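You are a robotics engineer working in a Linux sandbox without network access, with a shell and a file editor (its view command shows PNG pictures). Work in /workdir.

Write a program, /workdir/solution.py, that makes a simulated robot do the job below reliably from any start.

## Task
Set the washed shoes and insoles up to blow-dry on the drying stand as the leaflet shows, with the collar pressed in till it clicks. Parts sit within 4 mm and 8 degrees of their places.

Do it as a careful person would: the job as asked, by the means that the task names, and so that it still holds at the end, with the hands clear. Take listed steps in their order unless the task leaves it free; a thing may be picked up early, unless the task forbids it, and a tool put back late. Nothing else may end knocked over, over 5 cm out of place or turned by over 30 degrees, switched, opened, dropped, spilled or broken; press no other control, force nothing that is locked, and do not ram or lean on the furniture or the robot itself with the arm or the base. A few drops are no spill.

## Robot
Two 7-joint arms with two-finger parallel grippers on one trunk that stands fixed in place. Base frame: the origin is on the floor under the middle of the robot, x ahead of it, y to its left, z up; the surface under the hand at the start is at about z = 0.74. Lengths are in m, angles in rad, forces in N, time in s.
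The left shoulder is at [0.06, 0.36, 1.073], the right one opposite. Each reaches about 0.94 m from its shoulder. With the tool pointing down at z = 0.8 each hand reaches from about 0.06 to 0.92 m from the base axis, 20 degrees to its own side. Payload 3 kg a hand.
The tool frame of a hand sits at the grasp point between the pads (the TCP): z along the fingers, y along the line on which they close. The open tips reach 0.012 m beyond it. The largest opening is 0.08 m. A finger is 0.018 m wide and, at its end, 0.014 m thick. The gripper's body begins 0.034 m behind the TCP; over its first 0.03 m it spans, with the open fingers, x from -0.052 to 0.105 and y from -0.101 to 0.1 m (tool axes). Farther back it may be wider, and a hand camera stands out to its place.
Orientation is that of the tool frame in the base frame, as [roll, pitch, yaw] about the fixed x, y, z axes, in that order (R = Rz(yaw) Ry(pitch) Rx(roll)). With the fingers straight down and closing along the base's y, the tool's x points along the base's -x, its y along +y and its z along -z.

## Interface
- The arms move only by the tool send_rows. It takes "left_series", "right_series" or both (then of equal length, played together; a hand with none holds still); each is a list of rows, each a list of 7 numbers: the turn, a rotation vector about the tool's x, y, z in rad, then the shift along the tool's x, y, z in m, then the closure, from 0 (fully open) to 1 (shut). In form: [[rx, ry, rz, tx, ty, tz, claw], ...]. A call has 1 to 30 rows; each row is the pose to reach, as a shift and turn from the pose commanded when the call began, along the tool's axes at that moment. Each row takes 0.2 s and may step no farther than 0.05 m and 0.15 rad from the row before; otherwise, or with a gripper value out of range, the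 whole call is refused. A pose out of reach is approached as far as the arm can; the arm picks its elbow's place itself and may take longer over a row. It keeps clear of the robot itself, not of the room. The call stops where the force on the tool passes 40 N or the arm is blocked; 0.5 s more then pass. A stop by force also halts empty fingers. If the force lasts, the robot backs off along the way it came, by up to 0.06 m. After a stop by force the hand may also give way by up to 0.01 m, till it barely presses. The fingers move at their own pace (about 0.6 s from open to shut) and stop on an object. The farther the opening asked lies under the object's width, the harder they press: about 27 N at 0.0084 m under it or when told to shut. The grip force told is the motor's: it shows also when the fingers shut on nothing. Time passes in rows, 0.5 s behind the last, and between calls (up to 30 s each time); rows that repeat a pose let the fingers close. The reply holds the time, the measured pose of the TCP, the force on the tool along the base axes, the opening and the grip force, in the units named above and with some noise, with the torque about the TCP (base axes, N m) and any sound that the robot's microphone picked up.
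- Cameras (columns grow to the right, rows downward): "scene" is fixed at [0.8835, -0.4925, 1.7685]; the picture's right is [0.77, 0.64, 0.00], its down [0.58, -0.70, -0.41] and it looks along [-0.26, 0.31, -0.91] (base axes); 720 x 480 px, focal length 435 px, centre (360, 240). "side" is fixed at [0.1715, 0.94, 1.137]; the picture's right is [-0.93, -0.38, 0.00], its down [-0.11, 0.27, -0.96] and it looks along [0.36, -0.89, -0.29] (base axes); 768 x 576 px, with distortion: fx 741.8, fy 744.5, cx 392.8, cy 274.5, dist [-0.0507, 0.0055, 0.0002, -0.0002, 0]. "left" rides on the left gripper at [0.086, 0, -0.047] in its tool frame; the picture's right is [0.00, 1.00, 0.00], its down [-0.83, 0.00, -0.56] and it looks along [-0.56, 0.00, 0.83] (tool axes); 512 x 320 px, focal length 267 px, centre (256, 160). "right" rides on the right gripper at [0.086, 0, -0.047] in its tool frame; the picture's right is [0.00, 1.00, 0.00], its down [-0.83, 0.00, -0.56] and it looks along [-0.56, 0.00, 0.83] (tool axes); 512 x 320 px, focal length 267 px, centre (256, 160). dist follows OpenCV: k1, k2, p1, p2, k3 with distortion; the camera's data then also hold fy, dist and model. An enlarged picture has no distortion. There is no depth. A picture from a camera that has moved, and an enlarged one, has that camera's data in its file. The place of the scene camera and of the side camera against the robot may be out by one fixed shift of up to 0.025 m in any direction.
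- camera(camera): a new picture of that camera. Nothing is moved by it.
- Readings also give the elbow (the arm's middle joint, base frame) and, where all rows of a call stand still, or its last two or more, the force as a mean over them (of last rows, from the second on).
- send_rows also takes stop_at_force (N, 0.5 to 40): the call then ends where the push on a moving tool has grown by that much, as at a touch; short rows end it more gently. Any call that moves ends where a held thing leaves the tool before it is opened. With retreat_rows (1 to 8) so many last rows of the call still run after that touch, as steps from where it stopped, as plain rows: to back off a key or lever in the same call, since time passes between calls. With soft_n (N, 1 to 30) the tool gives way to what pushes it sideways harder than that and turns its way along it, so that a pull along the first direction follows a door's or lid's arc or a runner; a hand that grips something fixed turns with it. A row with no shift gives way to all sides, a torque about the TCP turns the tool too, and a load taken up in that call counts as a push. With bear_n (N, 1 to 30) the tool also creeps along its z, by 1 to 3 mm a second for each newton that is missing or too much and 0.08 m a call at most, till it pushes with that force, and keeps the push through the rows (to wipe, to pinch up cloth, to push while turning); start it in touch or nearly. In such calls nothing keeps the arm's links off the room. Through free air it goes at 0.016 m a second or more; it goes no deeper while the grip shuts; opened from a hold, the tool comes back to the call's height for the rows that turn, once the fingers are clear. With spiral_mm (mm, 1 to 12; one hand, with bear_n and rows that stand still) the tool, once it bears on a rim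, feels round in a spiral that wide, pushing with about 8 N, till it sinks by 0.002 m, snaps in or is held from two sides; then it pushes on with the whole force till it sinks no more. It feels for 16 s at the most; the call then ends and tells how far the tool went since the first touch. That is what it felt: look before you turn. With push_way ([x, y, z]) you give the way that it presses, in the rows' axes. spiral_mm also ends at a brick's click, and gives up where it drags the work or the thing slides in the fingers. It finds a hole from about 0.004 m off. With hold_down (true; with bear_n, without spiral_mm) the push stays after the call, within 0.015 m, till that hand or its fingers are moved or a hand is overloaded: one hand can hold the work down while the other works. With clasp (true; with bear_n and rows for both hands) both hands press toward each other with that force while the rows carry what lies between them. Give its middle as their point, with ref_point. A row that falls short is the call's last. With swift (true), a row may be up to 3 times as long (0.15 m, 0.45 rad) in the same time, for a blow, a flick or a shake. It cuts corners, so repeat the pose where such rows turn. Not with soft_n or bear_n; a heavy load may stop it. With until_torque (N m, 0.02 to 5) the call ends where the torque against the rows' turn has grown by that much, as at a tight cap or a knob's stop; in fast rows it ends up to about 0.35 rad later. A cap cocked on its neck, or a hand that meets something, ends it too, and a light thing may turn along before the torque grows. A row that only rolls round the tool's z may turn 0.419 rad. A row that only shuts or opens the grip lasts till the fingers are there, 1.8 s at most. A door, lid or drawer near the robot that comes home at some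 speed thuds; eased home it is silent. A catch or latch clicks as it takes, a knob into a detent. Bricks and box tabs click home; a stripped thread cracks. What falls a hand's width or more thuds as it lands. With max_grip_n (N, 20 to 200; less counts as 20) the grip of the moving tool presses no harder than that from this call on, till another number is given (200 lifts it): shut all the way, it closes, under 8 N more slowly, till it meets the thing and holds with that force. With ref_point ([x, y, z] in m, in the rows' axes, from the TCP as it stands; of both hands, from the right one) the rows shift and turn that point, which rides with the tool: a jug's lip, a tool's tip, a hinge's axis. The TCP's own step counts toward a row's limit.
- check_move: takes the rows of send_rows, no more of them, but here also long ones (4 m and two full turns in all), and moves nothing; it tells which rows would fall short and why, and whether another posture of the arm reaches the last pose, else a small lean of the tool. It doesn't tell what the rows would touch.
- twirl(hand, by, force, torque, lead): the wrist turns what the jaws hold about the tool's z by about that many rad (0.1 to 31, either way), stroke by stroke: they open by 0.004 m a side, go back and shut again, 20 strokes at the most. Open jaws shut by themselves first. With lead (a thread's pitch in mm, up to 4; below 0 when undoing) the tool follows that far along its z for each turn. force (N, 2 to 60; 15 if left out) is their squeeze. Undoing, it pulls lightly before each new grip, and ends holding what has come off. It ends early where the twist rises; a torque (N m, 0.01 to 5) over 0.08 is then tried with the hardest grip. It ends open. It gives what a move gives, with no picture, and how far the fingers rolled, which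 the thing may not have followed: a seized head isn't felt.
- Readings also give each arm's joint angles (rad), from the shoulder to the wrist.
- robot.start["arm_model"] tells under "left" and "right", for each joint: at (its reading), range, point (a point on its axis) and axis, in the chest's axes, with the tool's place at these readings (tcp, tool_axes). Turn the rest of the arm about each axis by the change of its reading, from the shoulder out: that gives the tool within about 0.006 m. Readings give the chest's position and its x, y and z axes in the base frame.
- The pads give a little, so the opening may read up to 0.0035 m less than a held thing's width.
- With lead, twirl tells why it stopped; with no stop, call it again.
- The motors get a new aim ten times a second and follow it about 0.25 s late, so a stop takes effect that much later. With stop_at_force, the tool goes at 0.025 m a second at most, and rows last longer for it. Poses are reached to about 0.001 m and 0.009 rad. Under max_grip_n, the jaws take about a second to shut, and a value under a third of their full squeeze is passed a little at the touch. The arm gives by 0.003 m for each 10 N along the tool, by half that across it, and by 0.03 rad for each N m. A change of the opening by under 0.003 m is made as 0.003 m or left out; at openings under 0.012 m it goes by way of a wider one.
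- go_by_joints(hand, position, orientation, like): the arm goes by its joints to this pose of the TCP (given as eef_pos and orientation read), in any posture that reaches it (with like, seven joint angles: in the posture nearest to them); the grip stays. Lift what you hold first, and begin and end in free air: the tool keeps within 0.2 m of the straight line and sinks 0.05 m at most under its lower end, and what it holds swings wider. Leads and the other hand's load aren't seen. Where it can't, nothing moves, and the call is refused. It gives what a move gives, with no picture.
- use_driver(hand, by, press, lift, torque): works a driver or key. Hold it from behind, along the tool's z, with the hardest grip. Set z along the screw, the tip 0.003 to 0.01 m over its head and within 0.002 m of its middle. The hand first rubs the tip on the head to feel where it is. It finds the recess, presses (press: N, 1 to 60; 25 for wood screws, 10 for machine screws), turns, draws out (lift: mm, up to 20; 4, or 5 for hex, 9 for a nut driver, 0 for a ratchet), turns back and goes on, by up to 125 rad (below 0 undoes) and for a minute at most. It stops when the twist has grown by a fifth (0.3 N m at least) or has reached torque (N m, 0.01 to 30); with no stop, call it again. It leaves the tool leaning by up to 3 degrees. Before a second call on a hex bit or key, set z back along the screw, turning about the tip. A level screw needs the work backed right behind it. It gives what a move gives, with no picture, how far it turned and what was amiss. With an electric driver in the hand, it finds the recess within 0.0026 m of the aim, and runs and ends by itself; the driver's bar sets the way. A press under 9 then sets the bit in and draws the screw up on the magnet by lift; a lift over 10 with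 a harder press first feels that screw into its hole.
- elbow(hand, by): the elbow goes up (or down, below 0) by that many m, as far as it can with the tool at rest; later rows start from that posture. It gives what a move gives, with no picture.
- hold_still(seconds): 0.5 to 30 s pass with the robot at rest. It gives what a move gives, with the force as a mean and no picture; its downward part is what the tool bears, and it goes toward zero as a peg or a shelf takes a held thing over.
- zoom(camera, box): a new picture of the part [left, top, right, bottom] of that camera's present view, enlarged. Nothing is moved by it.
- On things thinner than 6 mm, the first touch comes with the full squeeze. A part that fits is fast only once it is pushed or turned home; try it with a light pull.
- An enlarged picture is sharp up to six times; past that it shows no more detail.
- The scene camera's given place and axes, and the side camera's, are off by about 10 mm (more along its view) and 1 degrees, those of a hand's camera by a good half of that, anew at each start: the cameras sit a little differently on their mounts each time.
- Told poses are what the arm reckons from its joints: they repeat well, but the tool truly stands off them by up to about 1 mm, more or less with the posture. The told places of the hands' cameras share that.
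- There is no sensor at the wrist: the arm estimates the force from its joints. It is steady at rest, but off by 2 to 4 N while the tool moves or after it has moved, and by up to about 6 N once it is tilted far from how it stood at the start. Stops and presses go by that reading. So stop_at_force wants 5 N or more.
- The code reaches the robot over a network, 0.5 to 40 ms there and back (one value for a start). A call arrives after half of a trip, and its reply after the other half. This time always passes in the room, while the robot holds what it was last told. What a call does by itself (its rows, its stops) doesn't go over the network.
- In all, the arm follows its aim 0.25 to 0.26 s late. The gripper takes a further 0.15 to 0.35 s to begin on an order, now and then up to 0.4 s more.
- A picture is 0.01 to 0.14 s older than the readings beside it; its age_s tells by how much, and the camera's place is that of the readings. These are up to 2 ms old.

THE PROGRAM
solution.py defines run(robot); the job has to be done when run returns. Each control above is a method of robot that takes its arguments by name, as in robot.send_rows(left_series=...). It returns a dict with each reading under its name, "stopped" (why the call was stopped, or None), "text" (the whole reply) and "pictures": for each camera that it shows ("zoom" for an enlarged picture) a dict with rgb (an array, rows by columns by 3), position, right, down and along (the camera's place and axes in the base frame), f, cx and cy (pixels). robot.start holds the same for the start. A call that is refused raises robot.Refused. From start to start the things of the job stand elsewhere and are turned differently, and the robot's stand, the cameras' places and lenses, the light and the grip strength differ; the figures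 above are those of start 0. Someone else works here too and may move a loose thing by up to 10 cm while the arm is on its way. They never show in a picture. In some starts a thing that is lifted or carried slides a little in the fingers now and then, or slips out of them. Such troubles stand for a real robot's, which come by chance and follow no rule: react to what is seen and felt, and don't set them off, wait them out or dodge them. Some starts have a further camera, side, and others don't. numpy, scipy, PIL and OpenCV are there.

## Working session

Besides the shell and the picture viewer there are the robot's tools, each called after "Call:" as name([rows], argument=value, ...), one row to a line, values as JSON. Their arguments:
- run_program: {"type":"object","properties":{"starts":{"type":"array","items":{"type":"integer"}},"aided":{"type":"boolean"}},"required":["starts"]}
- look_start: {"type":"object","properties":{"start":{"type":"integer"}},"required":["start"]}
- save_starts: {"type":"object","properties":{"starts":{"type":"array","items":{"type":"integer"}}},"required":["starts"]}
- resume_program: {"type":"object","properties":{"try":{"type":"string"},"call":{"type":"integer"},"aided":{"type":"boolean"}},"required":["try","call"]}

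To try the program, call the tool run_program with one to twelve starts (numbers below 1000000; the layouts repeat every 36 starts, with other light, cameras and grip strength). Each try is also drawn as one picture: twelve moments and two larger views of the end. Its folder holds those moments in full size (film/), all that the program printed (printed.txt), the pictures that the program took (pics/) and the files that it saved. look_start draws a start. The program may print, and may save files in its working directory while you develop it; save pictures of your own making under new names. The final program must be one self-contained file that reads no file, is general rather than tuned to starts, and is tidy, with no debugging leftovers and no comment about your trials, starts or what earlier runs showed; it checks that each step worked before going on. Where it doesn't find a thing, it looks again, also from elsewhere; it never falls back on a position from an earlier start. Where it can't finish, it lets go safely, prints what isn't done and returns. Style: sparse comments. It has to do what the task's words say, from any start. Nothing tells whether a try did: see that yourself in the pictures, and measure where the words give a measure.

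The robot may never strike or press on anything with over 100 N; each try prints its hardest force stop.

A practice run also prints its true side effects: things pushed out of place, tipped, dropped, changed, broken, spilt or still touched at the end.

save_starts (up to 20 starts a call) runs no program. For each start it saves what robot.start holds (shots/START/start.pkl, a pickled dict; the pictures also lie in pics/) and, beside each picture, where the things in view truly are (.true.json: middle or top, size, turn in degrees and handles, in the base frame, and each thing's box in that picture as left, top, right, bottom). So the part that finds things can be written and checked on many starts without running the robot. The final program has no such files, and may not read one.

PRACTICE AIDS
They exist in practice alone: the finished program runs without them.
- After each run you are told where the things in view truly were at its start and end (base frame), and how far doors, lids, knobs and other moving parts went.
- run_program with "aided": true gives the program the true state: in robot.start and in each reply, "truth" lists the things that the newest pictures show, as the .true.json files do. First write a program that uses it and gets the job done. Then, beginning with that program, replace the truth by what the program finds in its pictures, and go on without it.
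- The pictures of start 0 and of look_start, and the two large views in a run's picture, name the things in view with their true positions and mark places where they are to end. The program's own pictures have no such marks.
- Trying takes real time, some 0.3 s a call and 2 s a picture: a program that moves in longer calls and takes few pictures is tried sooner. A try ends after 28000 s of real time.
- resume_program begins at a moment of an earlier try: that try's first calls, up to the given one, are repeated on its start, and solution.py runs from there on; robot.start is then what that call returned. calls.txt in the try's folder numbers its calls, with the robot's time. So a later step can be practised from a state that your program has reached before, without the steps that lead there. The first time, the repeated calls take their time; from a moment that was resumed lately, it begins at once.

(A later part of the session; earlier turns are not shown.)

```bash
cd /workdir; cat src/g_job.py
```

```text
# ---------------------------------------------------------------- knowing where things are

NARROWING = (6, 4, 2.5, 1.5, 1, 1)
NEAR = (14, 25)
ROUGHLY = (7, 14)


class Scene:
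    """The arms, the things on the table and the ways to keep track of them.

    built_in holds the seats of the parts that later ones cover; they are known by the stand's place.
    """

    def __init__(self, robot):
        self.arms = {side: Arm(robot, side) for side in SIDES}
        self.table, self.things, self.built_in = Table(), [], {}
        self.setbacks, self.aim = [], None
        for side, arm in self.arms.items():
            arm.partner = self.arms[other_side(side)]

    def all(self, kind):
        return [thing for thing in self.things if thing.kind is kind]

    def others(self, *things):
        return [other for other in self.things if other not in things]

    def held(self):
        return [arm.held for arm in self.arms.values() if arm.held]

    def missing(self):
        return [kind for kind in KINDS if len(self.all(kind)) < kind.count]

    def room(self, *without):
        return Room(self.others(*without), self.table, self.setbacks)

    def present(self, *without):
        """The room with the arms where they are now."""
        hands = {side: (arm.T, arm.gap) for side, arm in self.arms.items()}
        return Room(self.others(*without), self.table, self.setbacks, hands)

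    @property
    def stand(self):
        return self.all(STAND)[0]

    def sitter(self, seat, leeway):
        """The thing that rests within the leeway (mm, degrees) of the seat, if any."""
        home = self.stand.T @ seat.local @ seat.sag
        for thing in self.others(*self.held()):
            if thing.kind is seat.kind and np.less(seat.kind.misfit(thing.T, home), leeway).all():
                return thing

    def go(self, arm, T):
        arm.follow(self.present(arm.held).route(arm, T))

    def park(self, arm):
        if apart(arm.T, PARK[arm.side])[0] > 20:
            self.go(arm, PARK[arm.side])
            arm.unwind()

    def use(self, side):
        self.park(self.arms[side].partner)
        return self.arms[side]

    def views(self, side, spots, distance, headings=(None,)):
        """Pictures of those spots that the hand can get a look at."""
        arm, views = self.use(side), []
        arm.opening = WIDE
        for spot, heading in itertools.product(spots, headings):
            T = self.room().viewpoint(side, np.array(spot, float), distance, heading)[1]
            if T is not None:
                self.aim = side, T
                self.go(arm, T)
                if T[2, 3] > 200:
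                    arm.unwind()
                views.append(arm.picture())
        return views

    def overview(self, side, offset=0):
        sign = 1 if side == 'left' else -1
        spots = [(x + offset, sign * (y + offset), 0) for x, y in ((470, 130), (820, 130), (820, 400), (470, 400))]
        return self.views(side, spots, 430)

    def glances(self, spot, distance=300):
        """Pictures of the spot from three sides, by the empty hand that gets there best."""
        options = []
        for side in SIDES:
            cost, T = self.room().viewpoint(side, spot, distance)
            if T is not None and not self.arms[side].held:
                options.append((cost + length(T[:3, 3] - self.arms[side].T[:3, 3]) / 300, side, swing_and_yaw(T)[1]))
        if not options:
            return []
        _, side, yaw = min(options)
        return self.views(side, [spot], distance, np.degrees(yaw) + np.array([-65, 0, 65]))

    def survey(self):
        """Measures the table, finds the things and sets the hands' cameras right."""
        views, arms = [], list(self.arms.values())
        for arm in arms:
            own = self.overview(arm.side)
            arm.white = white_of(own)
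            locate_fingers(arm, own)
            if arm.side == 'left':
                self.table.measure(own)
            views += own
        self.find(views, (LEAFLET, STAND))
        if self.all(STAND):
            calibrate(arms, [self.stand], views, (8, 6, 4, 3, 2))
        self.find(views)
        self.seek(views, False)
        self.table.clear = 0
        for side, headings in (('right', (-50, 20, 90)), ('left', (-90, -20, 50))):
            views += self.views(side, [self.stand.middle], 330, headings)
        calibrate(arms, [self.stand], views, (6, 4, 3))
        for arm in arms:
            locate_fingers(arm, views)
        calibrate(arms, self.things, views, (6, 4, 2.5, 1.5, 1.5))

    def sightings(self, clues, kind, fallen):
        """The best guesses at one more thing of the kind, with their scores."""
        found = [clues.search(kind, self.table.holds)] if kind is not INSOLE else []
        for rack in self.all(RACK) if kind is INSOLE else ():
            found += clues.racked(rack, [y for y in (-20, 20) if all(
                length(apply(rack.T, (0, y, 41)) - insole.middle) > 15 for insole in self.all(INSOLE))])
        for holder in self.all(HOLDER) if kind is DRYER else ():
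            found.append(clues.choose(kind, holder.T @ IN_HOLDER.local @ SPINS))
        if fallen and kind.candidates:
            if self.all(STAND):
                seats = np.array([self.stand.T @ seat.local @ seat.sag for seat in SEATS if seat.kind is kind])
                found += [clues.refine(Thing(kind, T @ alike)) for T in seats for alike in kind.alike]
            score, thing = clues.search(kind, self.table.holds, True)
            found.append((score - 0.15, thing))
        return found

    def find(self, views, kinds=KINDS, fallen=False):
        """Adds the missing things that the views show."""
        clues = Clues(views, self.others(*self.held()))
        for kind in kinds:
            misses = 0
            while kind in self.missing() and misses < 2:
                score, thing = max(self.sightings(clues, kind, fallen), key=first, default=(0, None))
                log('find', kind.name, round(score, 2), thing and six(thing.T))
                if score < kind.needs:
                    misses += 1
                else:
                    self.things.append(thing)
                    clues.add(thing)

    def seek(self, views, fallen=True):
        """Looks over the whole table, and again from other places, as long as something is missing."""
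        for offset in (-40, 50, 0):
            if not self.missing():
                return
            for side in SIDES:
                if not self.arms[side].held:
                    views = views[-10:] + self.overview(side, offset)
            self.find(views, fallen=fallen or not offset)
        if self.missing():
            raise Stuck(f'the {self.missing()[0].name} cannot be found')

    def track(self, thing, views, spread=None):
        """Fits the thing anew, with whatever is seated on it, and returns the share of its outline that is found."""
        riders = {self.sitter(seat, NEAR) for seat in SEATS} - {None} if thing.kind is STAND else ()
        before = thing.T
        if spread is None:
            spread = SLIDING if thing.spread is LOOSE and len(views) < 2 else thing.spread
        found = fit(thing, views, self.others(thing), NARROWING, spread)
        for rider in riders:
            rider.T = thing.T @ inv(before) @ rider.T
        return found

    def update(self, views):
        """Corrects the things that the views show well and forgets those that are gone."""
        for thing in self.others(*self.held(), *self.all(LEAFLET), *self.built_in):
            spots, others = apply(thing.T, thing.kind.marks[0]), self.others(thing)
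            good = [view for view in views if length(view.T[:3, 3] - thing.middle) < 520
                    and view.project(spots)[1].mean() > 0.6 and len(view.outline(thing, others)[0]) > 25]
            if len(good) > 1 and self.track(thing, good) < 0.42:
                self.things.remove(thing)

    def review(self, spot):
        """Takes a fresh look around the spot and finds whatever is no longer where it was."""
        views = self.glances(spot)
        self.update(views)
        if self.missing():
            known = list(self.things)
            self.table.clear = 90 if self.all(LEAFLET) else 265
            self.find(views, fallen=True)
            self.seek(views)
            self.table.clear = 0
            for thing in self.others(*known):
                self.things.remove(thing)
                self.find(self.glances(thing.middle, 150 + thing.mesh.radius), [thing.kind], True)
            for thing, seat in self.built_in.items() if self.all(STAND) else ():
                thing.T = self.stand.T @ seat.local


# ---------------------------------------------------------------- the job

class Job(Scene):
    def __init__(self, robot):
        super().__init__(robot)
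        self.tries, self.done, self.clicked = dict.fromkeys(SEATS, 0), set(), False

    def filled(self, seat):
        """Whether the seat holds its thing. What was found right once is allowed a wider error of measurement."""
        if seat.kind is COLLAR:
            return self.clicked and bool(self.sitter(seat, ROUGHLY))
        if self.sitter(seat, seat.leeway * (1.3 if seat in self.done else 1)):
            self.done.add(seat)
            return True
        self.done.discard(seat)
        return False

    def next_seats(self):
        """The open seats of the first step that isn't finished; after several tries a rough fit has to do."""
        steps = ([seat for seat in seats if not (self.filled(seat) or self.tries[seat] > 3 and self.sitter(seat, ROUGHLY))]
                 for seats in STEPS)
        return next(filter(None, steps), [])

    def free_spots(self, thing, room):
        """Up to four places in the middle of the table that have room for the thing."""
        spots, chosen = itertools.product(range(420, 700, 45), range(-360, 361, 45)), []
        for spot in sorted(spots, key=lambda s: abs(s[0] - 540) + abs(s[1])):
            if len(chosen) < 4 and all(length(np.subtract(spot, other)) > 120 for other in chosen):
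                if room.to_things([(*spot, 15)], 200) > thing.mesh.radius + 25:
                    chosen.append(spot)
        return chosen

    def stations(self, thing, room):
        """Places where the thing can be put down to be taken anew."""
        kind, stops = thing.kind, []
        if kind is INSOLE:
            rack = self.all(RACK)[0]
            return [Stop(kind, [rack.T @ seat.local @ twin], 0, seat, rack) for seat in IN_RACK for twin in RACK.twins
                    if room.to_things(apply(rack.T @ seat.local, [(0, 0, 35)])) > 10]
        yaws = (0,) if kind.round else range(0, 360 // len(kind.twins), 30)
        for spot, yaw, rest in itertools.product(self.free_spots(thing, room), yaws, kind.rests):
            T = turn(z=yaw) @ rest
            stops.append(Stop(kind, [shift(*(spot - apply(T, thing.mesh.centre)[:2])) @ T]))
        if kind is DRYER:
            stops += [Stop(kind, [base.T @ seat.local @ shift(z=z) @ spin for z in (0, 8, 16)], (0, 1, 2), seat, base)
                      for base, seat in ((self.all(HOLDER)[0], IN_HOLDER), (self.stand, IN_COLLAR)) for spin in SPINS]
        return stops

    def goal(self, seat):
        home = self.stand.T @ seat.local
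        if seat.kind is not INSOLE:
            return Stop(seat.kind, [home], seat=seat, base=self.stand)
        leans = span(21, 3)
        sunk = np.minimum(20, 2.1 / np.tan(np.radians(abs(leans) + 0.01)))
        return Stop(INSOLE, [home @ shift(z=20 - d / 2) @ turn(x=a) @ shift(z=-d / 2) for a, d in zip(leans, sunk)],
                    (leans / 5) ** 2, seat, self.stand)

    def plan(self, thing, goal, *without):
        """The cost and the carries: direct if that is easy, else by way of a station or of the other hand."""
        kind, room, source, own = thing.kind, self.room(thing, *without), Stop(thing.kind, [thing.T]), []
        if thing.on_edge:
            leans = span(15, 3)
            source = Stop(kind, [thing.level @ shift(z=10) @ turn(x=a) @ shift(z=-10) for a in leans], (leans / 3) ** 2)
        for arm in self.arms.values():
            if arm.held:
                source, own = InHand(arm), [Grasp(arm.grip, arm.grasp.width, 8, 0, arm.grasp.spare)]
        best = cheapest(room, kind.holds() + own, [source, goal], np.inf)
        for enough, spare, start in ((28, False, source), (50, True, source), (50, True, Handover(kind, source))):
            if best[0] > enough:
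                stops = [start, goal, *self.stations(thing, room)]
                best = min(best, cheapest(room, kind.holds(spare) + own, stops, best[0]), key=first)
        return best

    def watch(self, arm, thing, both=False):
        """Fits the thing to a close picture of one hand or of both, and raises Mishap if it isn't there."""
        views, fits = [hand.picture(thing) for hand in (arm, arm.partner)[:1 + both]], []
        spread, least = ((4 * both, 3, 0, 0.1, 0, 0.03), 0.3) if thing.on_edge else (None, 0.5)
        for T in [thing.T @ alike for alike in thing.kind.alike]:
            thing.T = T
            fits.append((self.track(thing, views, spread), thing.T))
        found, thing.T = max(fits, key=first)
        if found < least:
            raise Mishap(f'the {thing.kind.name} is not where it was', thing)

    def take(self, arm, thing, where, grasp, opening):
        """Grips the thing as if it lay at where; False if it has moved so far that a new plan is needed."""
        def frame():
            return thing.level if thing.on_edge else thing.T

        seen_as, T = inv(frame()) @ where, where @ grasp.T
        self.aim, arm.opening = (arm.side, T), opening
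        self.go(arm, T @ shift(z=-STANDOFF))
        for look in range(6):
            self.watch(arm, thing)
            before, T = T, frame() @ seen_as @ grasp.T
            if np.greater(apart(T, where @ grasp.T), (8, 8)).any():
                return False
            arm.line(T @ shift(z=-45 if look else -55))
            if look and np.less(apart(T, before), (2.5, 3)).all():
                break
        self.grip(arm, thing, T, grasp)
        return True

    def grip(self, arm, thing, T, grasp):
        """Goes in along the fingers to T, shuts them and checks the hold."""
        opening, upright = arm.opening, thing.T[2, 2] > 0.9999 and thing.kind is not INSOLE
        arm.settle(T @ shift(z=-45))
        stopped = arm.feel(T, 9)
        if apply(T, hand_corners(opening))[:, 2].min() < 2.5:
            stopped = stopped or arm.feel(shift(z=-4) @ T, 6)
            arm.settle(shift(z=0.7) @ arm.T if stopped else T)
        if apart(arm.T, T)[0] > 3.5:
            raise Mishap(f'the hand met something on its way to the {thing.kind.name}', thing)
        grip = grasp.T @ shift(z=(inv(T) @ arm.T)[2, 3])
        arm.open(0)
        arm.held, arm.grasp, arm.grip, arm.seen = thing, grasp, grip, None
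        if not arm.grips(grasp) or abs(arm.gap - grasp.width) > 6 or self.check_grip(arm) < 0.3:
            arm.held = None
            arm.open(opening)
            raise Mishap(f'the {thing.kind.name} is not well between the fingers', thing)
        if upright and np.less(apart(arm.grip, grip), (4, 4)).all():
            arm.grip = grip

    def check_grip(self, arm):
        """Measures how the held thing sits in the fingers and returns the share of its outline that is found.

        After the first time only a clear slide counts.
        """
        thing, view, others = arm.held, arm.picture(arm.held), self.others(arm.held)
        edge_on = thing.kind is INSOLE and arm.grasp.width < 6
        spread = (0, 1, 0, 0, 0, 0) if edge_on else (2, 1, 2, 0.01, 0.06, 0.01)

        def attempt(start, spread):
            thing.T = start
            return fit(thing, [view], others, NARROWING, spread, arm.T), inv(thing.T) @ arm.T

        if arm.seen is None or edge_on:
            found, arm.grip = attempt(arm.T @ inv(arm.grip), spread)
            arm.seen = arm.grip
        else:
            found = attempt(arm.T @ inv(arm.seen), np.zeros(6))[0]
            better, seen = max((attempt(shift(z=-drop) @ arm.T @ turn(y=tilt) @ inv(arm.seen), spread)
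                                for drop in (0, 6, 12, 18) for tilt in (0, -10, 10, -20, 20)), key=first)
            log('regrip', round(found, 2), round(better, 2), six(inv(seen) @ arm.seen))
            if better > found + 0.08 and np.greater(apart(inv(seen), inv(arm.seen)), (2, 3)).any():
                found, arm.grip, arm.seen = better, arm.grip @ inv(arm.seen) @ seen, seen
                log('ADOPT')
        thing.T = arm.T @ inv(arm.grip)
        return found

    def call_helper(self, arm):
        """Brings the other hand to where it sees the face of the held insole; False if that fails."""
        helper, thing, room = arm.partner, arm.held, self.present()
        rim = apply(inv(arm.grip), thing.mesh.hull)

        def rate(T):
            eye = apply(inv(arm.T) @ T, CAMERA[:3, 3])
            hidden = hand_mesh(round(arm.gap)).hides(eye, rim).mean()
            crowded = max(110 - room.to_other_arm(helper.side, T, WIDE, bulk(helper.side, T)), 0)
            return 40 * hidden + 30 * (1 - abs(unit(eye)[1])) ** 2 + (crowded / 25) ** 2

        T = room.viewpoint(helper.side, thing.middle - 15 * UP, 340, slopes=(20, 32, 44), rate=rate)[1]
        if T is None:
            return False
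        helper.opening = WIDE
        try:
            self.go(helper, T)
        except Slip:
            raise
        except Mishap:
            self.setbacks.append((helper.side, T))
        return apart(helper.T, T)[0] < 80

    def look_across(self, arm):
        """Measures with the other hand how an insole sits in the fingers; its own hand sees it only edge on."""
        thing, view, fits = arm.held, arm.partner.picture(arm.held, 30), []
        start, frame = thing.T, pose(thing.T[:3, :3], arm.T[:3, 3])
        for z, tilt, x in itertools.product((0, -9, -18, 9), (0, -9, 9, -18, 18), (0, -9, 9)):
            thing.T = frame @ shift(x, 0, z) @ turn(y=tilt) @ inv(frame) @ start
            fits.append((fit(thing, [view], self.others(thing), NARROWING, (9, 1, 9, 0, 0.2, 0), frame), thing.T))
            if fits[-1][0] > 0.85:
                break
        found, T = max(fits, key=first)
        thing.T = T @ shift(y=(inv(T) @ start)[1, 3]) if found > 0.65 else start
        arm.grip = inv(thing.T) @ arm.T
        log('across', len(fits), round(found, 2), six(inv(frame) @ thing.T @ inv(start) @ frame), truth_of(thing))

    def hand_over(self, giver, where, twin, grasp):
        """Brings the held thing to where the other hand can take it with that grasp, and passes it on."""
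        thing, taker = giver.held, giver.partner
        self.aim = giver.side, where
        self.lift(giver)
        self.go(giver, where)
        self.check_grip(giver)
        self.aim, taker.opening = (taker.side, thing.T @ twin @ grasp.T), grasp.opening
        self.go(taker, thing.T @ twin @ grasp.T @ shift(z=-STANDOFF))
        self.check_grip(giver)
        self.grip(taker, thing, thing.T @ twin @ grasp.T, grasp)
        giver.held = None
        giver.open(giver.grasp.opening)
        giver.line(giver.T @ shift(z=-STANDOFF), 12)
        self.park(giver)

    def check_base(self, arm, base):
        """Corrects the base's place as far as the hand's camera shows it."""
        if base:
            view = arm.picture()
            shown = len(view.outline(base, self.others(base))[0])
            log('base shown', shown)
            if shown > 80 and self.track(base, [view], (2, 2, 0, 0, 0, 0.006)) < 0.45:
                raise Mishap(f'the {base.kind.name} is not where it was', base)

    def lift(self, arm):
        if arm.held.mesh.lowest(arm.held.T) < 70:
            arm.line(shift(z=35) @ arm.T, 8)

    def put(self, arm, stop, where, opening):
        """Carries the held thing to where, seats it and lets go."""
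        thing, seat, base = arm.held, stop.seat, stop.base
        local = inv(base.T) @ where if base else None
        short = max(local[2, 3] - seat.local[2, 3], 0) if seat else 0
        depth = seat.depth - short if seat else 0
        way = where[:3, 2] if depth else UP

        def above(height):
            return shift(*(height * way)) @ (base.T @ local if base else where) @ arm.grip

        def left():
            return dot(arm.T[:3, 3] - above(0)[:3, 3], way)

        def measure():
            self.check_grip(arm)
            if watched:
                self.look_across(arm)

        def bear(force, **options):
            reply = arm.play([arm.T] * 8, bear_n=force, push_way=(-way @ arm.T[:3, :3]).tolist(), **options)
            self.clicked |= thing.kind is COLLAR and 'snap' in reply['text']

        self.aim = arm.side, above(0)
        in_place = np.less(apart(thing.T, where), NEAR).all() and left() < 4
        if in_place:
            arm.settle(shift(z=2) @ arm.T)
        else:
            self.lift(arm)
            self.go(arm, above(depth + 35))
        watched = thing.kind is INSOLE and self.call_helper(arm)
        for height in (2,) if in_place else (depth + 12, depth + (12 if thing.kind is INSOLE else 5)):
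            self.check_base(arm, base)
            measure()
            arm.settle(above(height))
        arm.feel(above(0 if short > 1 else -3), 7)
        log('touch: left', round(left(), 1))
        if left() > 3:
            measure()
        if depth and left() > 5:
            bear(9, soft_n=5)
            log('bear: left', round(left(), 1), 'off', six(inv(above(left())) @ arm.T))
        if depth and left() > 5 and thing.kind is not INSOLE:
            bear(9, spiral_mm=3)
            log('spiral: left', round(left(), 1), 'off', six(inv(above(left())) @ arm.T))
        if left() > (6 if depth else 9):
            arm.line(above(depth + 20), 8)
            raise Mishap(f'the {thing.kind.name} does not go down into its place')
        if seat and seat.push > 7:
            bear(seat.push)
        if seat and thing.kind is COLLAR and not self.clicked:
            bear(30)
        log('put: left', round(left(), 1))
        arm.held, thing.T = None, base.T @ seat.local @ turn(z=heading_of(local)) @ seat.sag if base else where
        arm.open(min(opening, arm.gap + 12))
        arm.line(arm.T @ shift(z=-STANDOFF), 12)
        self.check_base(arm, base)
        self.watch(arm, thing, watched)
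        if base: log('placed', six(inv(base.T @ seat.local @ seat.sag) @ thing.T), np.round(thing.kind.misfit(thing.T, base.T @ seat.local @ seat.sag), 1), truth_of(thing))

    def bring(self, seats):
        """Takes one step towards filling one of the seats."""
        kind = seats[0].kind
        for seat in SEATS[:SEATS.index(seats[0])]:
            if seat.kind in (JOINER, CARTRIDGE) and seat.kind is not kind:
                self.built_in[self.sitter(seat, ROUGHLY)] = seat
        settled = [self.sitter(seat, ROUGHLY) for seat in SEATS if seat.kind is kind and seat not in seats]
        things = self.held() or [thing for thing in self.all(kind) if thing not in settled]
        seat = max(seats, key=lambda seat: (self.stand.T @ seat.local)[0, 3])
        for thing in list(things):
            spot = apply(inv(self.stand.T), thing.middle)
            if (abs(spot[:2]) < (170, 115)).all():
                things, seat = [thing], min(seats, key=lambda seat: length(seat.local[:3, 3] - spot))
        cost, carries, thing = min([(*self.plan(thing, self.goal(seat)), thing) for thing in things], key=first)
        log('plan', kind.name, round(cost, 1), len(carries), carries and type(carries[0][0]).__name__)
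        if cost > 50 and self.sitter(seat, ROUGHLY):
            self.tries[seat] += 4
            return
        if not carries:
            raise Mishap(f'there is no way to bring the {kind.name} to its place', thing)
        source, stop, side, g = carries[0]
        passing, taking = isinstance(source, Handover), (source, side, g)
        if passing:
            pick, meeting, twin = source.choice(side, g)
            taking = source.source, 1 - side, pick
        arm = self.use(SIDES[taking[1]])
        if not arm.held:
            where, opening = taking[0].choice(*taking[1:])
            if not self.take(arm, thing, where, stop.holds[taking[2]], opening):
                return
        if passing:
            self.hand_over(arm, meeting, twin, stop.holds[g])
        else:
            self.tries[seat] += stop.seat is seat
            self.put(arm, stop, *stop.choice(side, g))

    def back_off(self):
        """Draws the empty hands gently out of whatever they are in."""
        for arm in self.arms.values():
            if not arm.held and self.present().gap(arm.side, arm.T, WIDE) < 12:
                back = arm.T @ shift(z=-50)
                arm.play(between(arm.T, back if back[2, 3] > arm.T[2, 3] else shift(z=20) @ back, 12, 6),
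                         stop_at_force=15)

    def recover(self, mishap):
        """Backs away and takes stock."""
        thing = mishap.thing
        if self.aim and not isinstance(mishap, Slip):
            self.setbacks.append(self.aim)
        spot = (thing.middle if thing else self.aim[1][:3, 3]) * (1, 1, 0)
        self.back_off()
        if thing in self.others(*self.held()):
            self.things.remove(thing)
        if self.missing() or not self.held():
            self.review(spot)

    def work(self):
        self.survey()
        trouble, checked, failures = None, False, 0
        for _ in range(90):
            try:
                if trouble or self.missing():
                    mishap, trouble = trouble or Mishap('something is missing'), None
                    self.recover(mishap)
                elif self.next_seats():
                    checked = False
                    self.bring(self.next_seats())
                    failures = 0
                elif not checked:
                    self.review(self.stand.middle)
                    checked = True
                else:
                    return
            except Mishap as mishap:
                log('MISHAP', mishap)
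                trouble, failures = mishap, failures + 1
                if failures > 10:
                    raise Stuck(str(mishap)) from mishap

    def set_down(self, arm):
        """Lowers the held thing as it is, on a free spot if there is one, and lets go."""
        thing = arm.held
        for spot in self.free_spots(thing, self.room(thing))[:1]:
            with contextlib.suppress(Mishap):
                self.lift(arm)
                self.go(arm, shift(*(spot - thing.middle[:2]), 60 - thing.mesh.lowest(thing.T)) @ arm.T)
        for _ in range(4):
            if not arm.held or arm.feel(shift(z=-100) @ arm.T, 7):
                break
        arm.held = None
        arm.open(arm.gap + 14)
        self.back_off()

    def finish(self):
        """Gets the hands empty and clear, and tells what isn't done."""
        for arm in sorted(self.arms.values(), key=lambda arm: arm.T[2, 3]):
            with contextlib.suppress(Mishap, arm.robot.Refused):
                if arm.held:
                    self.set_down(arm)
                self.park(arm)
        undone = [seat.kind.name for seat in SEATS if not (self.all(STAND) and self.filled(seat))]
        print('Not in place: ' + ', '.join(undone) if undone else 'All parts are in place.')
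        for seat in SEATS:
            t = self.sitter(seat, (30, 40)); log('END', seat.kind.name, t and np.round(seat.kind.misfit(t.T, self.stand.T @ seat.local @ seat.sag), 1))


def run(robot):
    job = Job(robot)
    try:
        job.work()
    except (Mishap, Stuck, robot.Refused) as reason:
        print(f'Cannot go on: {reason}')
    job.finish()
```

```bash
cd /workdir; cat src/c_vision.py src/d_things.py
```

```text
# ---------------------------------------------------------------- seeing

FINGER = Mesh(([[(x * wide, y, z) for x, y in ((-1, near), (1, near), (1, far), (-1, far))]
                for z, wide, near, far in ((-34, 11, 1, 28), (-22, 11, 1, 26), (-7, 10, -0.6, 16), (13, 10, -0.6, 15),
                                           (13, 0, 7, 7))], 'k'))
SLIDING = np.array([30, 30, 0, 0, 0, 0.5])
LOOSE = np.array([10, 10, 10, 0.2, 0.2, 0.2])


def sample(image, pixels):
    return cv2.remap(image, (pixels - 0.5).astype(np.float32), None, cv2.INTER_LINEAR, borderMode=cv2.BORDER_REPLICATE)


class View:
    def __init__(self, arm, picture):
        self.arm, self.rgb = arm, picture['rgb']
        self.tool, self.colours = arm.T, None
        self.f, self.centre = picture['f'], np.array([picture['cx'], picture['cy']])
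        self.size = np.array(self.rgb.shape[1::-1])
        self.smooth = cv2.GaussianBlur(np.sqrt(self.rgb.astype(np.float32) + 6), (0, 0), 0.8)
        self.hands = [(FINGER, arm.T @ turn(z=z) @ shift(y=arm.gap / 2)) for z in (0, 180)]
        self.hands.append((hand_mesh(round(arm.partner.gap)), arm.partner.T))

    @property
    def T(self):
        return self.tool @ self.arm.mount @ CAMERA

    def project(self, points):
        """Pixels of the points, and whether each is in the picture."""
        local = apply(inv(self.T), points)
        pixels = local[..., :2] / np.maximum(local[..., 2:], 1) * self.f + self.centre
        return pixels, (local[..., 2] > 20) & (pixels > 2).all(-1) & (pixels < self.size - 2).all(-1)

    def sees(self, points, things):
        """Which points are in the picture and hidden neither by the things nor by the hands."""
        seen = self.project(points)[1]
        eye = self.T[:3, 3]
        for mesh, T in self.hands + [(thing.mesh, thing.T) for thing in things]:
            near = seen & (length(np.cross(unit(points - eye), apply(T, mesh.centre) - eye)) < mesh.radius)
            if near.any():
                back = inv(T)
                seen[near] = ~mesh.hides(apply(back, eye), apply(back, points[near]))
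        return seen

    def outline(self, thing, others):
        """Visible points on the thing's edges, and the directions across these edges in the picture."""
        mesh = thing.mesh
        facing = dot(apply(inv(thing.T), self.T[:3, 3]) - mesh.middles, mesh.normals) > 0
        a, b = facing[mesh.edges[:, 2:].T]
        ends = apply(thing.T, mesh.vertices)[mesh.edges[(a != b) | (a & mesh.sharp), :2]]
        ends = ends[(apply(inv(self.T), ends)[..., 2] > 10).all(1)]
        if not len(ends):
            return np.zeros((0, 3)), np.zeros((0, 2))
        along = np.diff(self.project(ends)[0], axis=1)[:, 0]
        sizes = length(along) + 1e-6
        total = np.cumsum(sizes)
        marks = np.arange(0, total[-1], max(3, total[-1] / 1200))
        k = np.searchsorted(total, marks)
        points = ends[k, 1] + (ends[k, 0] - ends[k, 1]) * ((total[k] - marks) / sizes[k])[:, None]
        seen = self.sees(points, [thing, *others])
        return points[seen], unit(along[k[seen], ::-1] * (1, -1))

    def edge_offsets(self, pixels, across, reach):
        """How far the nearest edge lies across each pixel, and how distinct it is (0 to 1)."""
        steps = np.arange(-np.ceil(reach) - 2, np.ceil(reach) + 2.1, 0.5)
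        profile = sample(self.smooth, pixels[:, None] + across[:, None] * steps[:, None])
        slope = length(profile[:, 2:] - profile[:, :-2])
        before, here, after, steps = slope[:, :-2], slope[:, 1:-1], slope[:, 2:], steps[2:-2]
        merit = np.sqrt(here) * (here >= after) * (here > before) * np.exp(-0.5 * (steps / (0.6 * reach)) ** 2)
        best = np.arange(len(pixels)), merit.argmax(1)
        before, here, after = before[best], here[best], after[best]
        offsets = steps[best[1]] + 0.5 * np.clip(0.5 * (before - after) / (before - 2 * here + after - 1e-6), -1, 1)
        return offsets, np.minimum(here / 0.8, 1) * (merit[best] > 0) * (here > 0.2)

    def edge_terms(self, thing, others, reach, frame):
        """Least-squares terms that pull the model onto the edges within reach (mm), and the counts of hits and tries.

        The unknowns are the thing's twist in the frame and the turn of the camera about the fingers.
        """
        points, across = self.outline(thing, others)
        if len(points) < 8:
            return np.zeros((9, 10)), np.zeros(2)
        local = apply(inv(self.T), points)
        scale = self.f / np.median(local[:, 2])
        width = max(reach * scale, 2)
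        offsets, weights = self.edge_offsets(self.project(points)[0], across, width)
        hits = ((abs(offsets) < max(1.2, 0.8 * scale)) * np.minimum(2 * weights, 1)).sum()
        gain = np.c_[across, -dot(across, local[:, :2]) / local[:, 2]] * self.f / local[:, 2:]
        gain = gain @ self.T[:3, :3].T
        rows = np.hstack([gain @ frame[:3, :3], np.cross(points - frame[:3, 3], gain) @ frame[:3, :3],
                          np.cross(gain, points - self.tool[:3, 3]) @ self.tool[:3, :3]])
        weights = weights / (1 + (offsets / (0.4 * width)) ** 2) / (0.25 + (0.3 * scale) ** 2)
        weights *= min(0.3, 60 / len(points))
        return rows.T * weights @ np.c_[rows, offsets], np.array([hits, len(points)])


def fit(thing, views, others, reaches, spread, frame=None):
    """Moves the thing's model onto the edges in the views and returns the share of its outline that is found.

    spread tells how far it may shift and turn along the axes of frame; reaches are the search widths in mm.
    """
    frame = thing.level if frame is None else frame
    stiffness, total = (np.array(spread) + 1e-6) ** -2.0, np.zeros(6)
    for reach in reaches:
        terms, (hits, tries) = map(sum, zip(*[view.edge_terms(thing, others, reach, frame) for view in views]))
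        step = np.linalg.solve(terms[:6, :6] + np.diag(stiffness), terms[:6, 9] - stiffness * total)
        total += step
        thing.T = frame @ twist(step) @ inv(frame) @ thing.T
    return hits / max(tries, 20)


def locate_fingers(arm, views):
    """Shifts the camera on its mount until the dark pads of the open hand lie where the views show them."""
    view = next(view for view in views if view.arm is arm)
    light = np.mean([view.smooth.sum(2) for view in views if view.arm is arm], 0)
    rim = np.vstack([np.linspace((9, 49.4, 7.6), (9.1, 49.4, -3.4), 8), np.linspace((9, 43, 9.4), (9, 48, 9.4), 8)])
    outward = np.repeat([(0, 1, 0), (0, 0, 1.4)], 8, 0)
    rim, outward = (np.vstack([half, half * (1, -1, 1)]) for half in (rim, outward))
    for step, count in ((1.4, 15), (0.4, 6), (0.1, 6)):
        shifts = np.array(list(itertools.product(np.arange(-count, count + 1) * step, repeat=3)))
        contrast = 0
        for side in (1, -1):
            points = apply(view.tool, rim + side * max(step, 0.35) * outward - shifts[:, None])
            pixels = view.project(points)[0]
            contrast += side * sample(light, pixels).sum(1)
        arm.mount = shift(*shifts[contrast.argmax()]) @ arm.mount


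def calibrate(arms, things, views, reaches):
    """Corrects the turn of the hands' cameras about the fingers together with the poses of the things."""
    stiffness = (np.concatenate([t.spread for t in things] + [[0.015] * 3] * len(arms)) + 1e-6) ** -2.0
    total = np.zeros(len(stiffness))
    for reach in reaches:
        normal, pull = np.diag(stiffness), -stiffness * total
        for (k, thing), view in itertools.product(enumerate(things), views):
            terms = view.edge_terms(thing, [t for t in things if t is not thing], reach, thing.level)[0]
            unknowns = np.r_[6 * k + np.arange(6), 6 * len(things) + 3 * arms.index(view.arm) + np.arange(3)]
            normal[np.ix_(unknowns, unknowns)] += terms[:, :9] * thing.kind.trust
            pull[unknowns] += terms[:, 9] * thing.kind.trust
        steps = np.linalg.solve(normal, pull)
        total += steps
        for thing, step in zip(things, steps[:6 * len(things)].reshape(-1, 6)):
            thing.T = thing.level @ twist(step) @ inv(thing.level) @ thing.T
        for arm, step in zip(arms, steps[6 * len(things):].reshape(-1, 3)):
            arm.mount = twist(np.r_[0, 0, 0, step]) @ arm.mount


# ---------------------------------------------------------------- the things and how to hold them

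class Grasp:
    """A spare grasp serves to pick up what has fallen over, but not to seat it."""

    def __init__(self, T, width, play, cost, spare=False):
        self.T, self.width, self.cost, self.spare = T, width, cost, spare
        self.opening = min(width + 2 * play, WIDE)


def grasps(point, width, play, pitches=(0,), rolls=(0,), yaws=(0,), frame=np.eye(4), cost=0, per=(15, 15)):
    """Grasps from above in the frame, closing along its y, with the camera on either side."""
    return [Grasp(shift(*point) @ frame @ turn(z=yaw) @ turn(x=roll) @ turn(y=pitch) @ DOWN @ turn(z=flip), width, play,
                  cost + (pitch / per[0]) ** 2 + (roll / per[1]) ** 2)
            for yaw, roll, pitch, flip in itertools.product(yaws, rolls, pitches, (0, 180))]


def around(point, width, frame=np.eye(4), backs=(0,), pitches=range(0, 360, 15), yaws=(0,), cost=3):
    """Spare grasps from all round the closing line, with the pads drawn back by these amounts."""
    return [Grasp(g.T @ shift(z=-back), width, 9, cost + back / 3, True)
            for g in grasps(point, width, 9, pitches, yaws=yaws, frame=frame) for back in backs]


class Kind:
    """cue is the colour that gives a thing away, and needs the least score of a sighting."""

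    def __init__(self, name, count, mesh, cue, needs, candidates=(), spins=1, rests=(np.eye(4),), trust=1):
        self.name, self.count, self.mesh, self.cue, self.rests, self.trust = name, count, mesh, cue, rests, trust
        self.needs, self.marks, self.alike = needs, mesh.marks(cue), [np.eye(4)]
        self.round, self.candidates = spins > 4, candidates
        self.twins = np.array([turn(z=360 * k / spins) for k in range(spins)])

    @functools.cache
    def holds(self, spare=False):
        """The grasps that leave room for the thing itself, with or without the spare ones."""
        return [g for g in self.candidates if g.spare <= spare and all(
            hand_gap(apply(inv(g.T @ shift(z=-back)), self.mesh.cloud), g.opening) > 1.2 for back in (0, 8, 20))]

    def misfit(self, A, B):
        """Distance of the middles (mm) and angle (degrees) between two poses.

        Turns that don't show are left out, and an insole's lean in its slot counts for little.
        """
        angle = min(apart(A, B @ twin)[1] for twin in self.twins)
        if self.round:
            angle = np.degrees(np.arccos(min(dot(A[:3, 2], B[:3, 2]), 1)))
        offset = apply(inv(B) @ A, self.mesh.centre) - self.mesh.centre
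        return length(offset * (1, 0.4 if self is INSOLE else 1, 1)), angle

    def differ(self, A, B):
        distance, angle = self.misfit(A, B)
        return distance > 6 or angle > 12


class Thing:
    def __init__(self, kind, T):
        self.kind, self.mesh, self.T = kind, kind.mesh, T

    @property
    def middle(self):
        return apply(self.T, self.mesh.centre)

    @property
    def level(self):
        """The upright frame at the thing's origin that heads the way its x does."""
        return shift(*self.T[:3, 3]) @ turn(z=heading_of(self.T))

    @property
    def on_edge(self):
        return self.kind is INSOLE and self.T[2, 2] > 0.95

    @property
    def spread(self):
        """How it may be off where it rests."""
        if self.on_edge:
            return np.array([30, 30, 0, 0.15, 0, 0.5])
        if self.kind is DRYER or self.T[2, 2] < 0.9999:
            return LOOSE
        return SLIDING * (1, 1, 1, 1, 1, not self.kind.round)


def span(limit, step):
    return np.arange(-limit, limit + 1, step)


STAND = Kind('stand', 1, stand_mesh(), 't', 0.9)
LEAFLET = Kind('leaflet', 1, leaflet_mesh(), 'c', 0.65, trust=0.02)
RACK = Kind('insole rack', 1, rack_mesh(), 'd', 0.65, spins=2)
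HOLDER = Kind('dryer holder', 1, holder_mesh(), 'd', 0.8, spins=4)
SHOE = Kind('shoe', 2, shoe_mesh(), 'g', 0.8,
            grasps((14, 0, 40), 51.5, 10, span(30, 15), span(10, 10), per=(15, 6))
            + around((-35, 0, 16), 66) + around((-50, 0, 18), 36, turn(x=90)), trust=0.2)
INSOLE = Kind('insole', 2, insole_mesh(), 'n', 0.7,
              [g for x, z in ((30, 48), (10, 39), (-15, 34), (-35, 33))
               for g in grasps((x, 0, z), 4, 8, span(30, 15), cost=(x / 20) ** 2)]
              + [g for x in (-45, -30) for g in around((x, 0, 20.6), 41.2, turn(x=90), (6, 11.3), (0, 180))]
              + around((-15, 0, 20), 4, backs=(12,), pitches=range(45, 316, 15)) + around((62, 0, 42), 4))
JOINER = Kind('joiner', 2, joiner_mesh(), 'k', 0.95,
              grasps((0, 0, 53), 20, 9, span(45, 15), per=(10, 10))
              + [g for z, width in ((53, 20), (31, 29), (9, 20))
                 for g in around((0, 0, z), width, backs=(0, 6), pitches=range(30, 181, 15))], spins=24)
SPOUT = Kind('spout', 2, spout_mesh(), 'b', 0.85,
             grasps((17, 0, 47), 22, 9, span(45, 15), span(40, 10), per=(10, 10))
             + around((37.5, 0, 20), 28, backs=(6,), pitches=span(45, 15), yaws=(-30, 0, 30))
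             + around((37.5, 0, 12), 28, turn(z=90), (0, 6)) + around((-40.6, 0, 18), 22, turn(z=90), (0, 6))
             + around((-20, 0, 46), 22, turn(x=90), (0, 6)) + around((-20, 0, 46), 22))
CARTRIDGE = Kind('cartridge', 1, cartridge_mesh(), 'l', 0.95,
                 grasps((0, 0, 22), 5.8, 8, span(20, 10), per=(10, 10))
                 + around((0, 0, 22), 5.8, pitches=span(45, 15)) + around((0, 0, 22), 19.6, pitches=span(45, 15), yaws=(90,))
                 + [g for back, pitches in ((10.3, (0,)), (12.8, (-15, 15)), (15.3, (-30, 30)))
                    for g in around((0, 0, 3), 44.2, backs=(back,), pitches=pitches, yaws=range(0, 180, 20))]
                 + around((0, 0, 3), 44.2, backs=(0, 8), pitches=range(60, 301, 20), yaws=range(0, 180, 20)), spins=2)
COLLAR = Kind('collar', 1, collar_mesh(), 'o', 0.95,
              grasps((0, 0, 30), 56, 9, span(45, 15), per=(10, 10))
              + around((0, 0, 24), 56, backs=(0, 8), pitches=range(45, 181, 15)), spins=24)
DRYER = Kind('dryer', 1, dryer_mesh(), 'p', 0.9,
             grasps((0, 0, 112), 56.4, 10, span(45, 15), span(30, 15), yaws=(-20, 0, 20))
             + [g for side in (-1, 1) for rise in (0, -15, -30, -45) for yaw in span(20, 10)
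                for g in grasps((0, 0, 65), 51.5, 9, (side * (90 - rise),), frame=turn(z=90 + yaw), per=(90, 90),
                                cost=(yaw / 12) ** 2 + (rise / 20) ** 2)]
             + [g for z, width in ((65, 51.5), (112, 56.4)) for side in (-90, 90) for g in around(
                 (0, 0, z), width, turn(z=90), (7,), side + span(45, 15), span(27, 9))]
             + [g for roll in (-110, -90, -70, 70, 90, 110)
                for g in around((75, 0, 97), 34.5, turn(x=roll, y=-3.75), (0, 6), span(45, 15), cost=12)]
             + around((0, 0, 15), 40, backs=(0, 6), pitches=range(60, 181, 20), yaws=range(0, 360, 30)),
             rests=(shift(z=19.5) @ turn(84.9, 6.1), shift(z=19.5) @ turn(-84.9, 6.1)))
CARTRIDGE.alike = [turn(z=yaw) for yaw in range(0, 180, 30)]
LEAFLET.alike = [shift(x, y) for x in span(20, 20) for y in span(16, 16)]
RACK.alike = [shift(y=y) @ turn(z=yaw) for y in (-4, 0, 4) for yaw in (-3, 0, 3)]
KINDS = (LEAFLET, STAND, HOLDER, RACK, SHOE, INSOLE, SPOUT, CARTRIDGE, COLLAR, DRYER, JOINER)


class Seat:
    """A place for a kind of thing on a base.

    depth is how far the thing sinks in, push how hard it is pressed home and sag how it settles when let go.
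    """

    def __init__(self, kind, x, y, z, depth=0, push=0, leeway=(3.4, 7), sag=np.eye(4)):
        self.kind, self.local, self.depth, self.push, self.sag = kind, shift(x, y, z), depth, push, sag
        self.leeway = np.array(leeway)


DROOP = shift(37.5, 0, -8.6) @ turn(y=-4) @ shift(-37.5, 0, 8.6)
LIST = shift(20) @ turn(y=1.8) @ shift(-20)
STEPS = [[Seat(SHOE, -60, y, 12, leeway=(2.3, 2.5)) for y in (-44, 44)],
         [Seat(INSOLE, -60.3, y, 12, 20, leeway=(2.2, 10)) for y in (-102.4, 102.4)],
         [Seat(JOINER, 68, y, 18, 24, 10) for y in (-44, 44)],
         [Seat(SPOUT, 30.5, y, 56, 24, 10, (2.2, 2.8), DROOP) for y in (-44, 44)],
         [Seat(CARTRIDGE, 132, 0, 18, 24, 6, (3, 5))],
         [Seat(COLLAR, 132, 0, 34, 8, 25)],
         [Seat(DRYER, 132, 0, 46, 28, 8, (2, 4), LIST)]]
SEATS = [seat for seats in STEPS for seat in seats]
IN_HOLDER = Seat(DRYER, 0, 0, 7, 29, sag=LIST)
IN_COLLAR = Seat(DRYER, 132, 0, 46, 28, sag=LIST)
IN_RACK = [Seat(INSOLE, -3, y, 10, 20) for y in (-20, 20)]
SPINS = np.array([turn(z=yaw) for yaw in range(0, 360, 15)])
```

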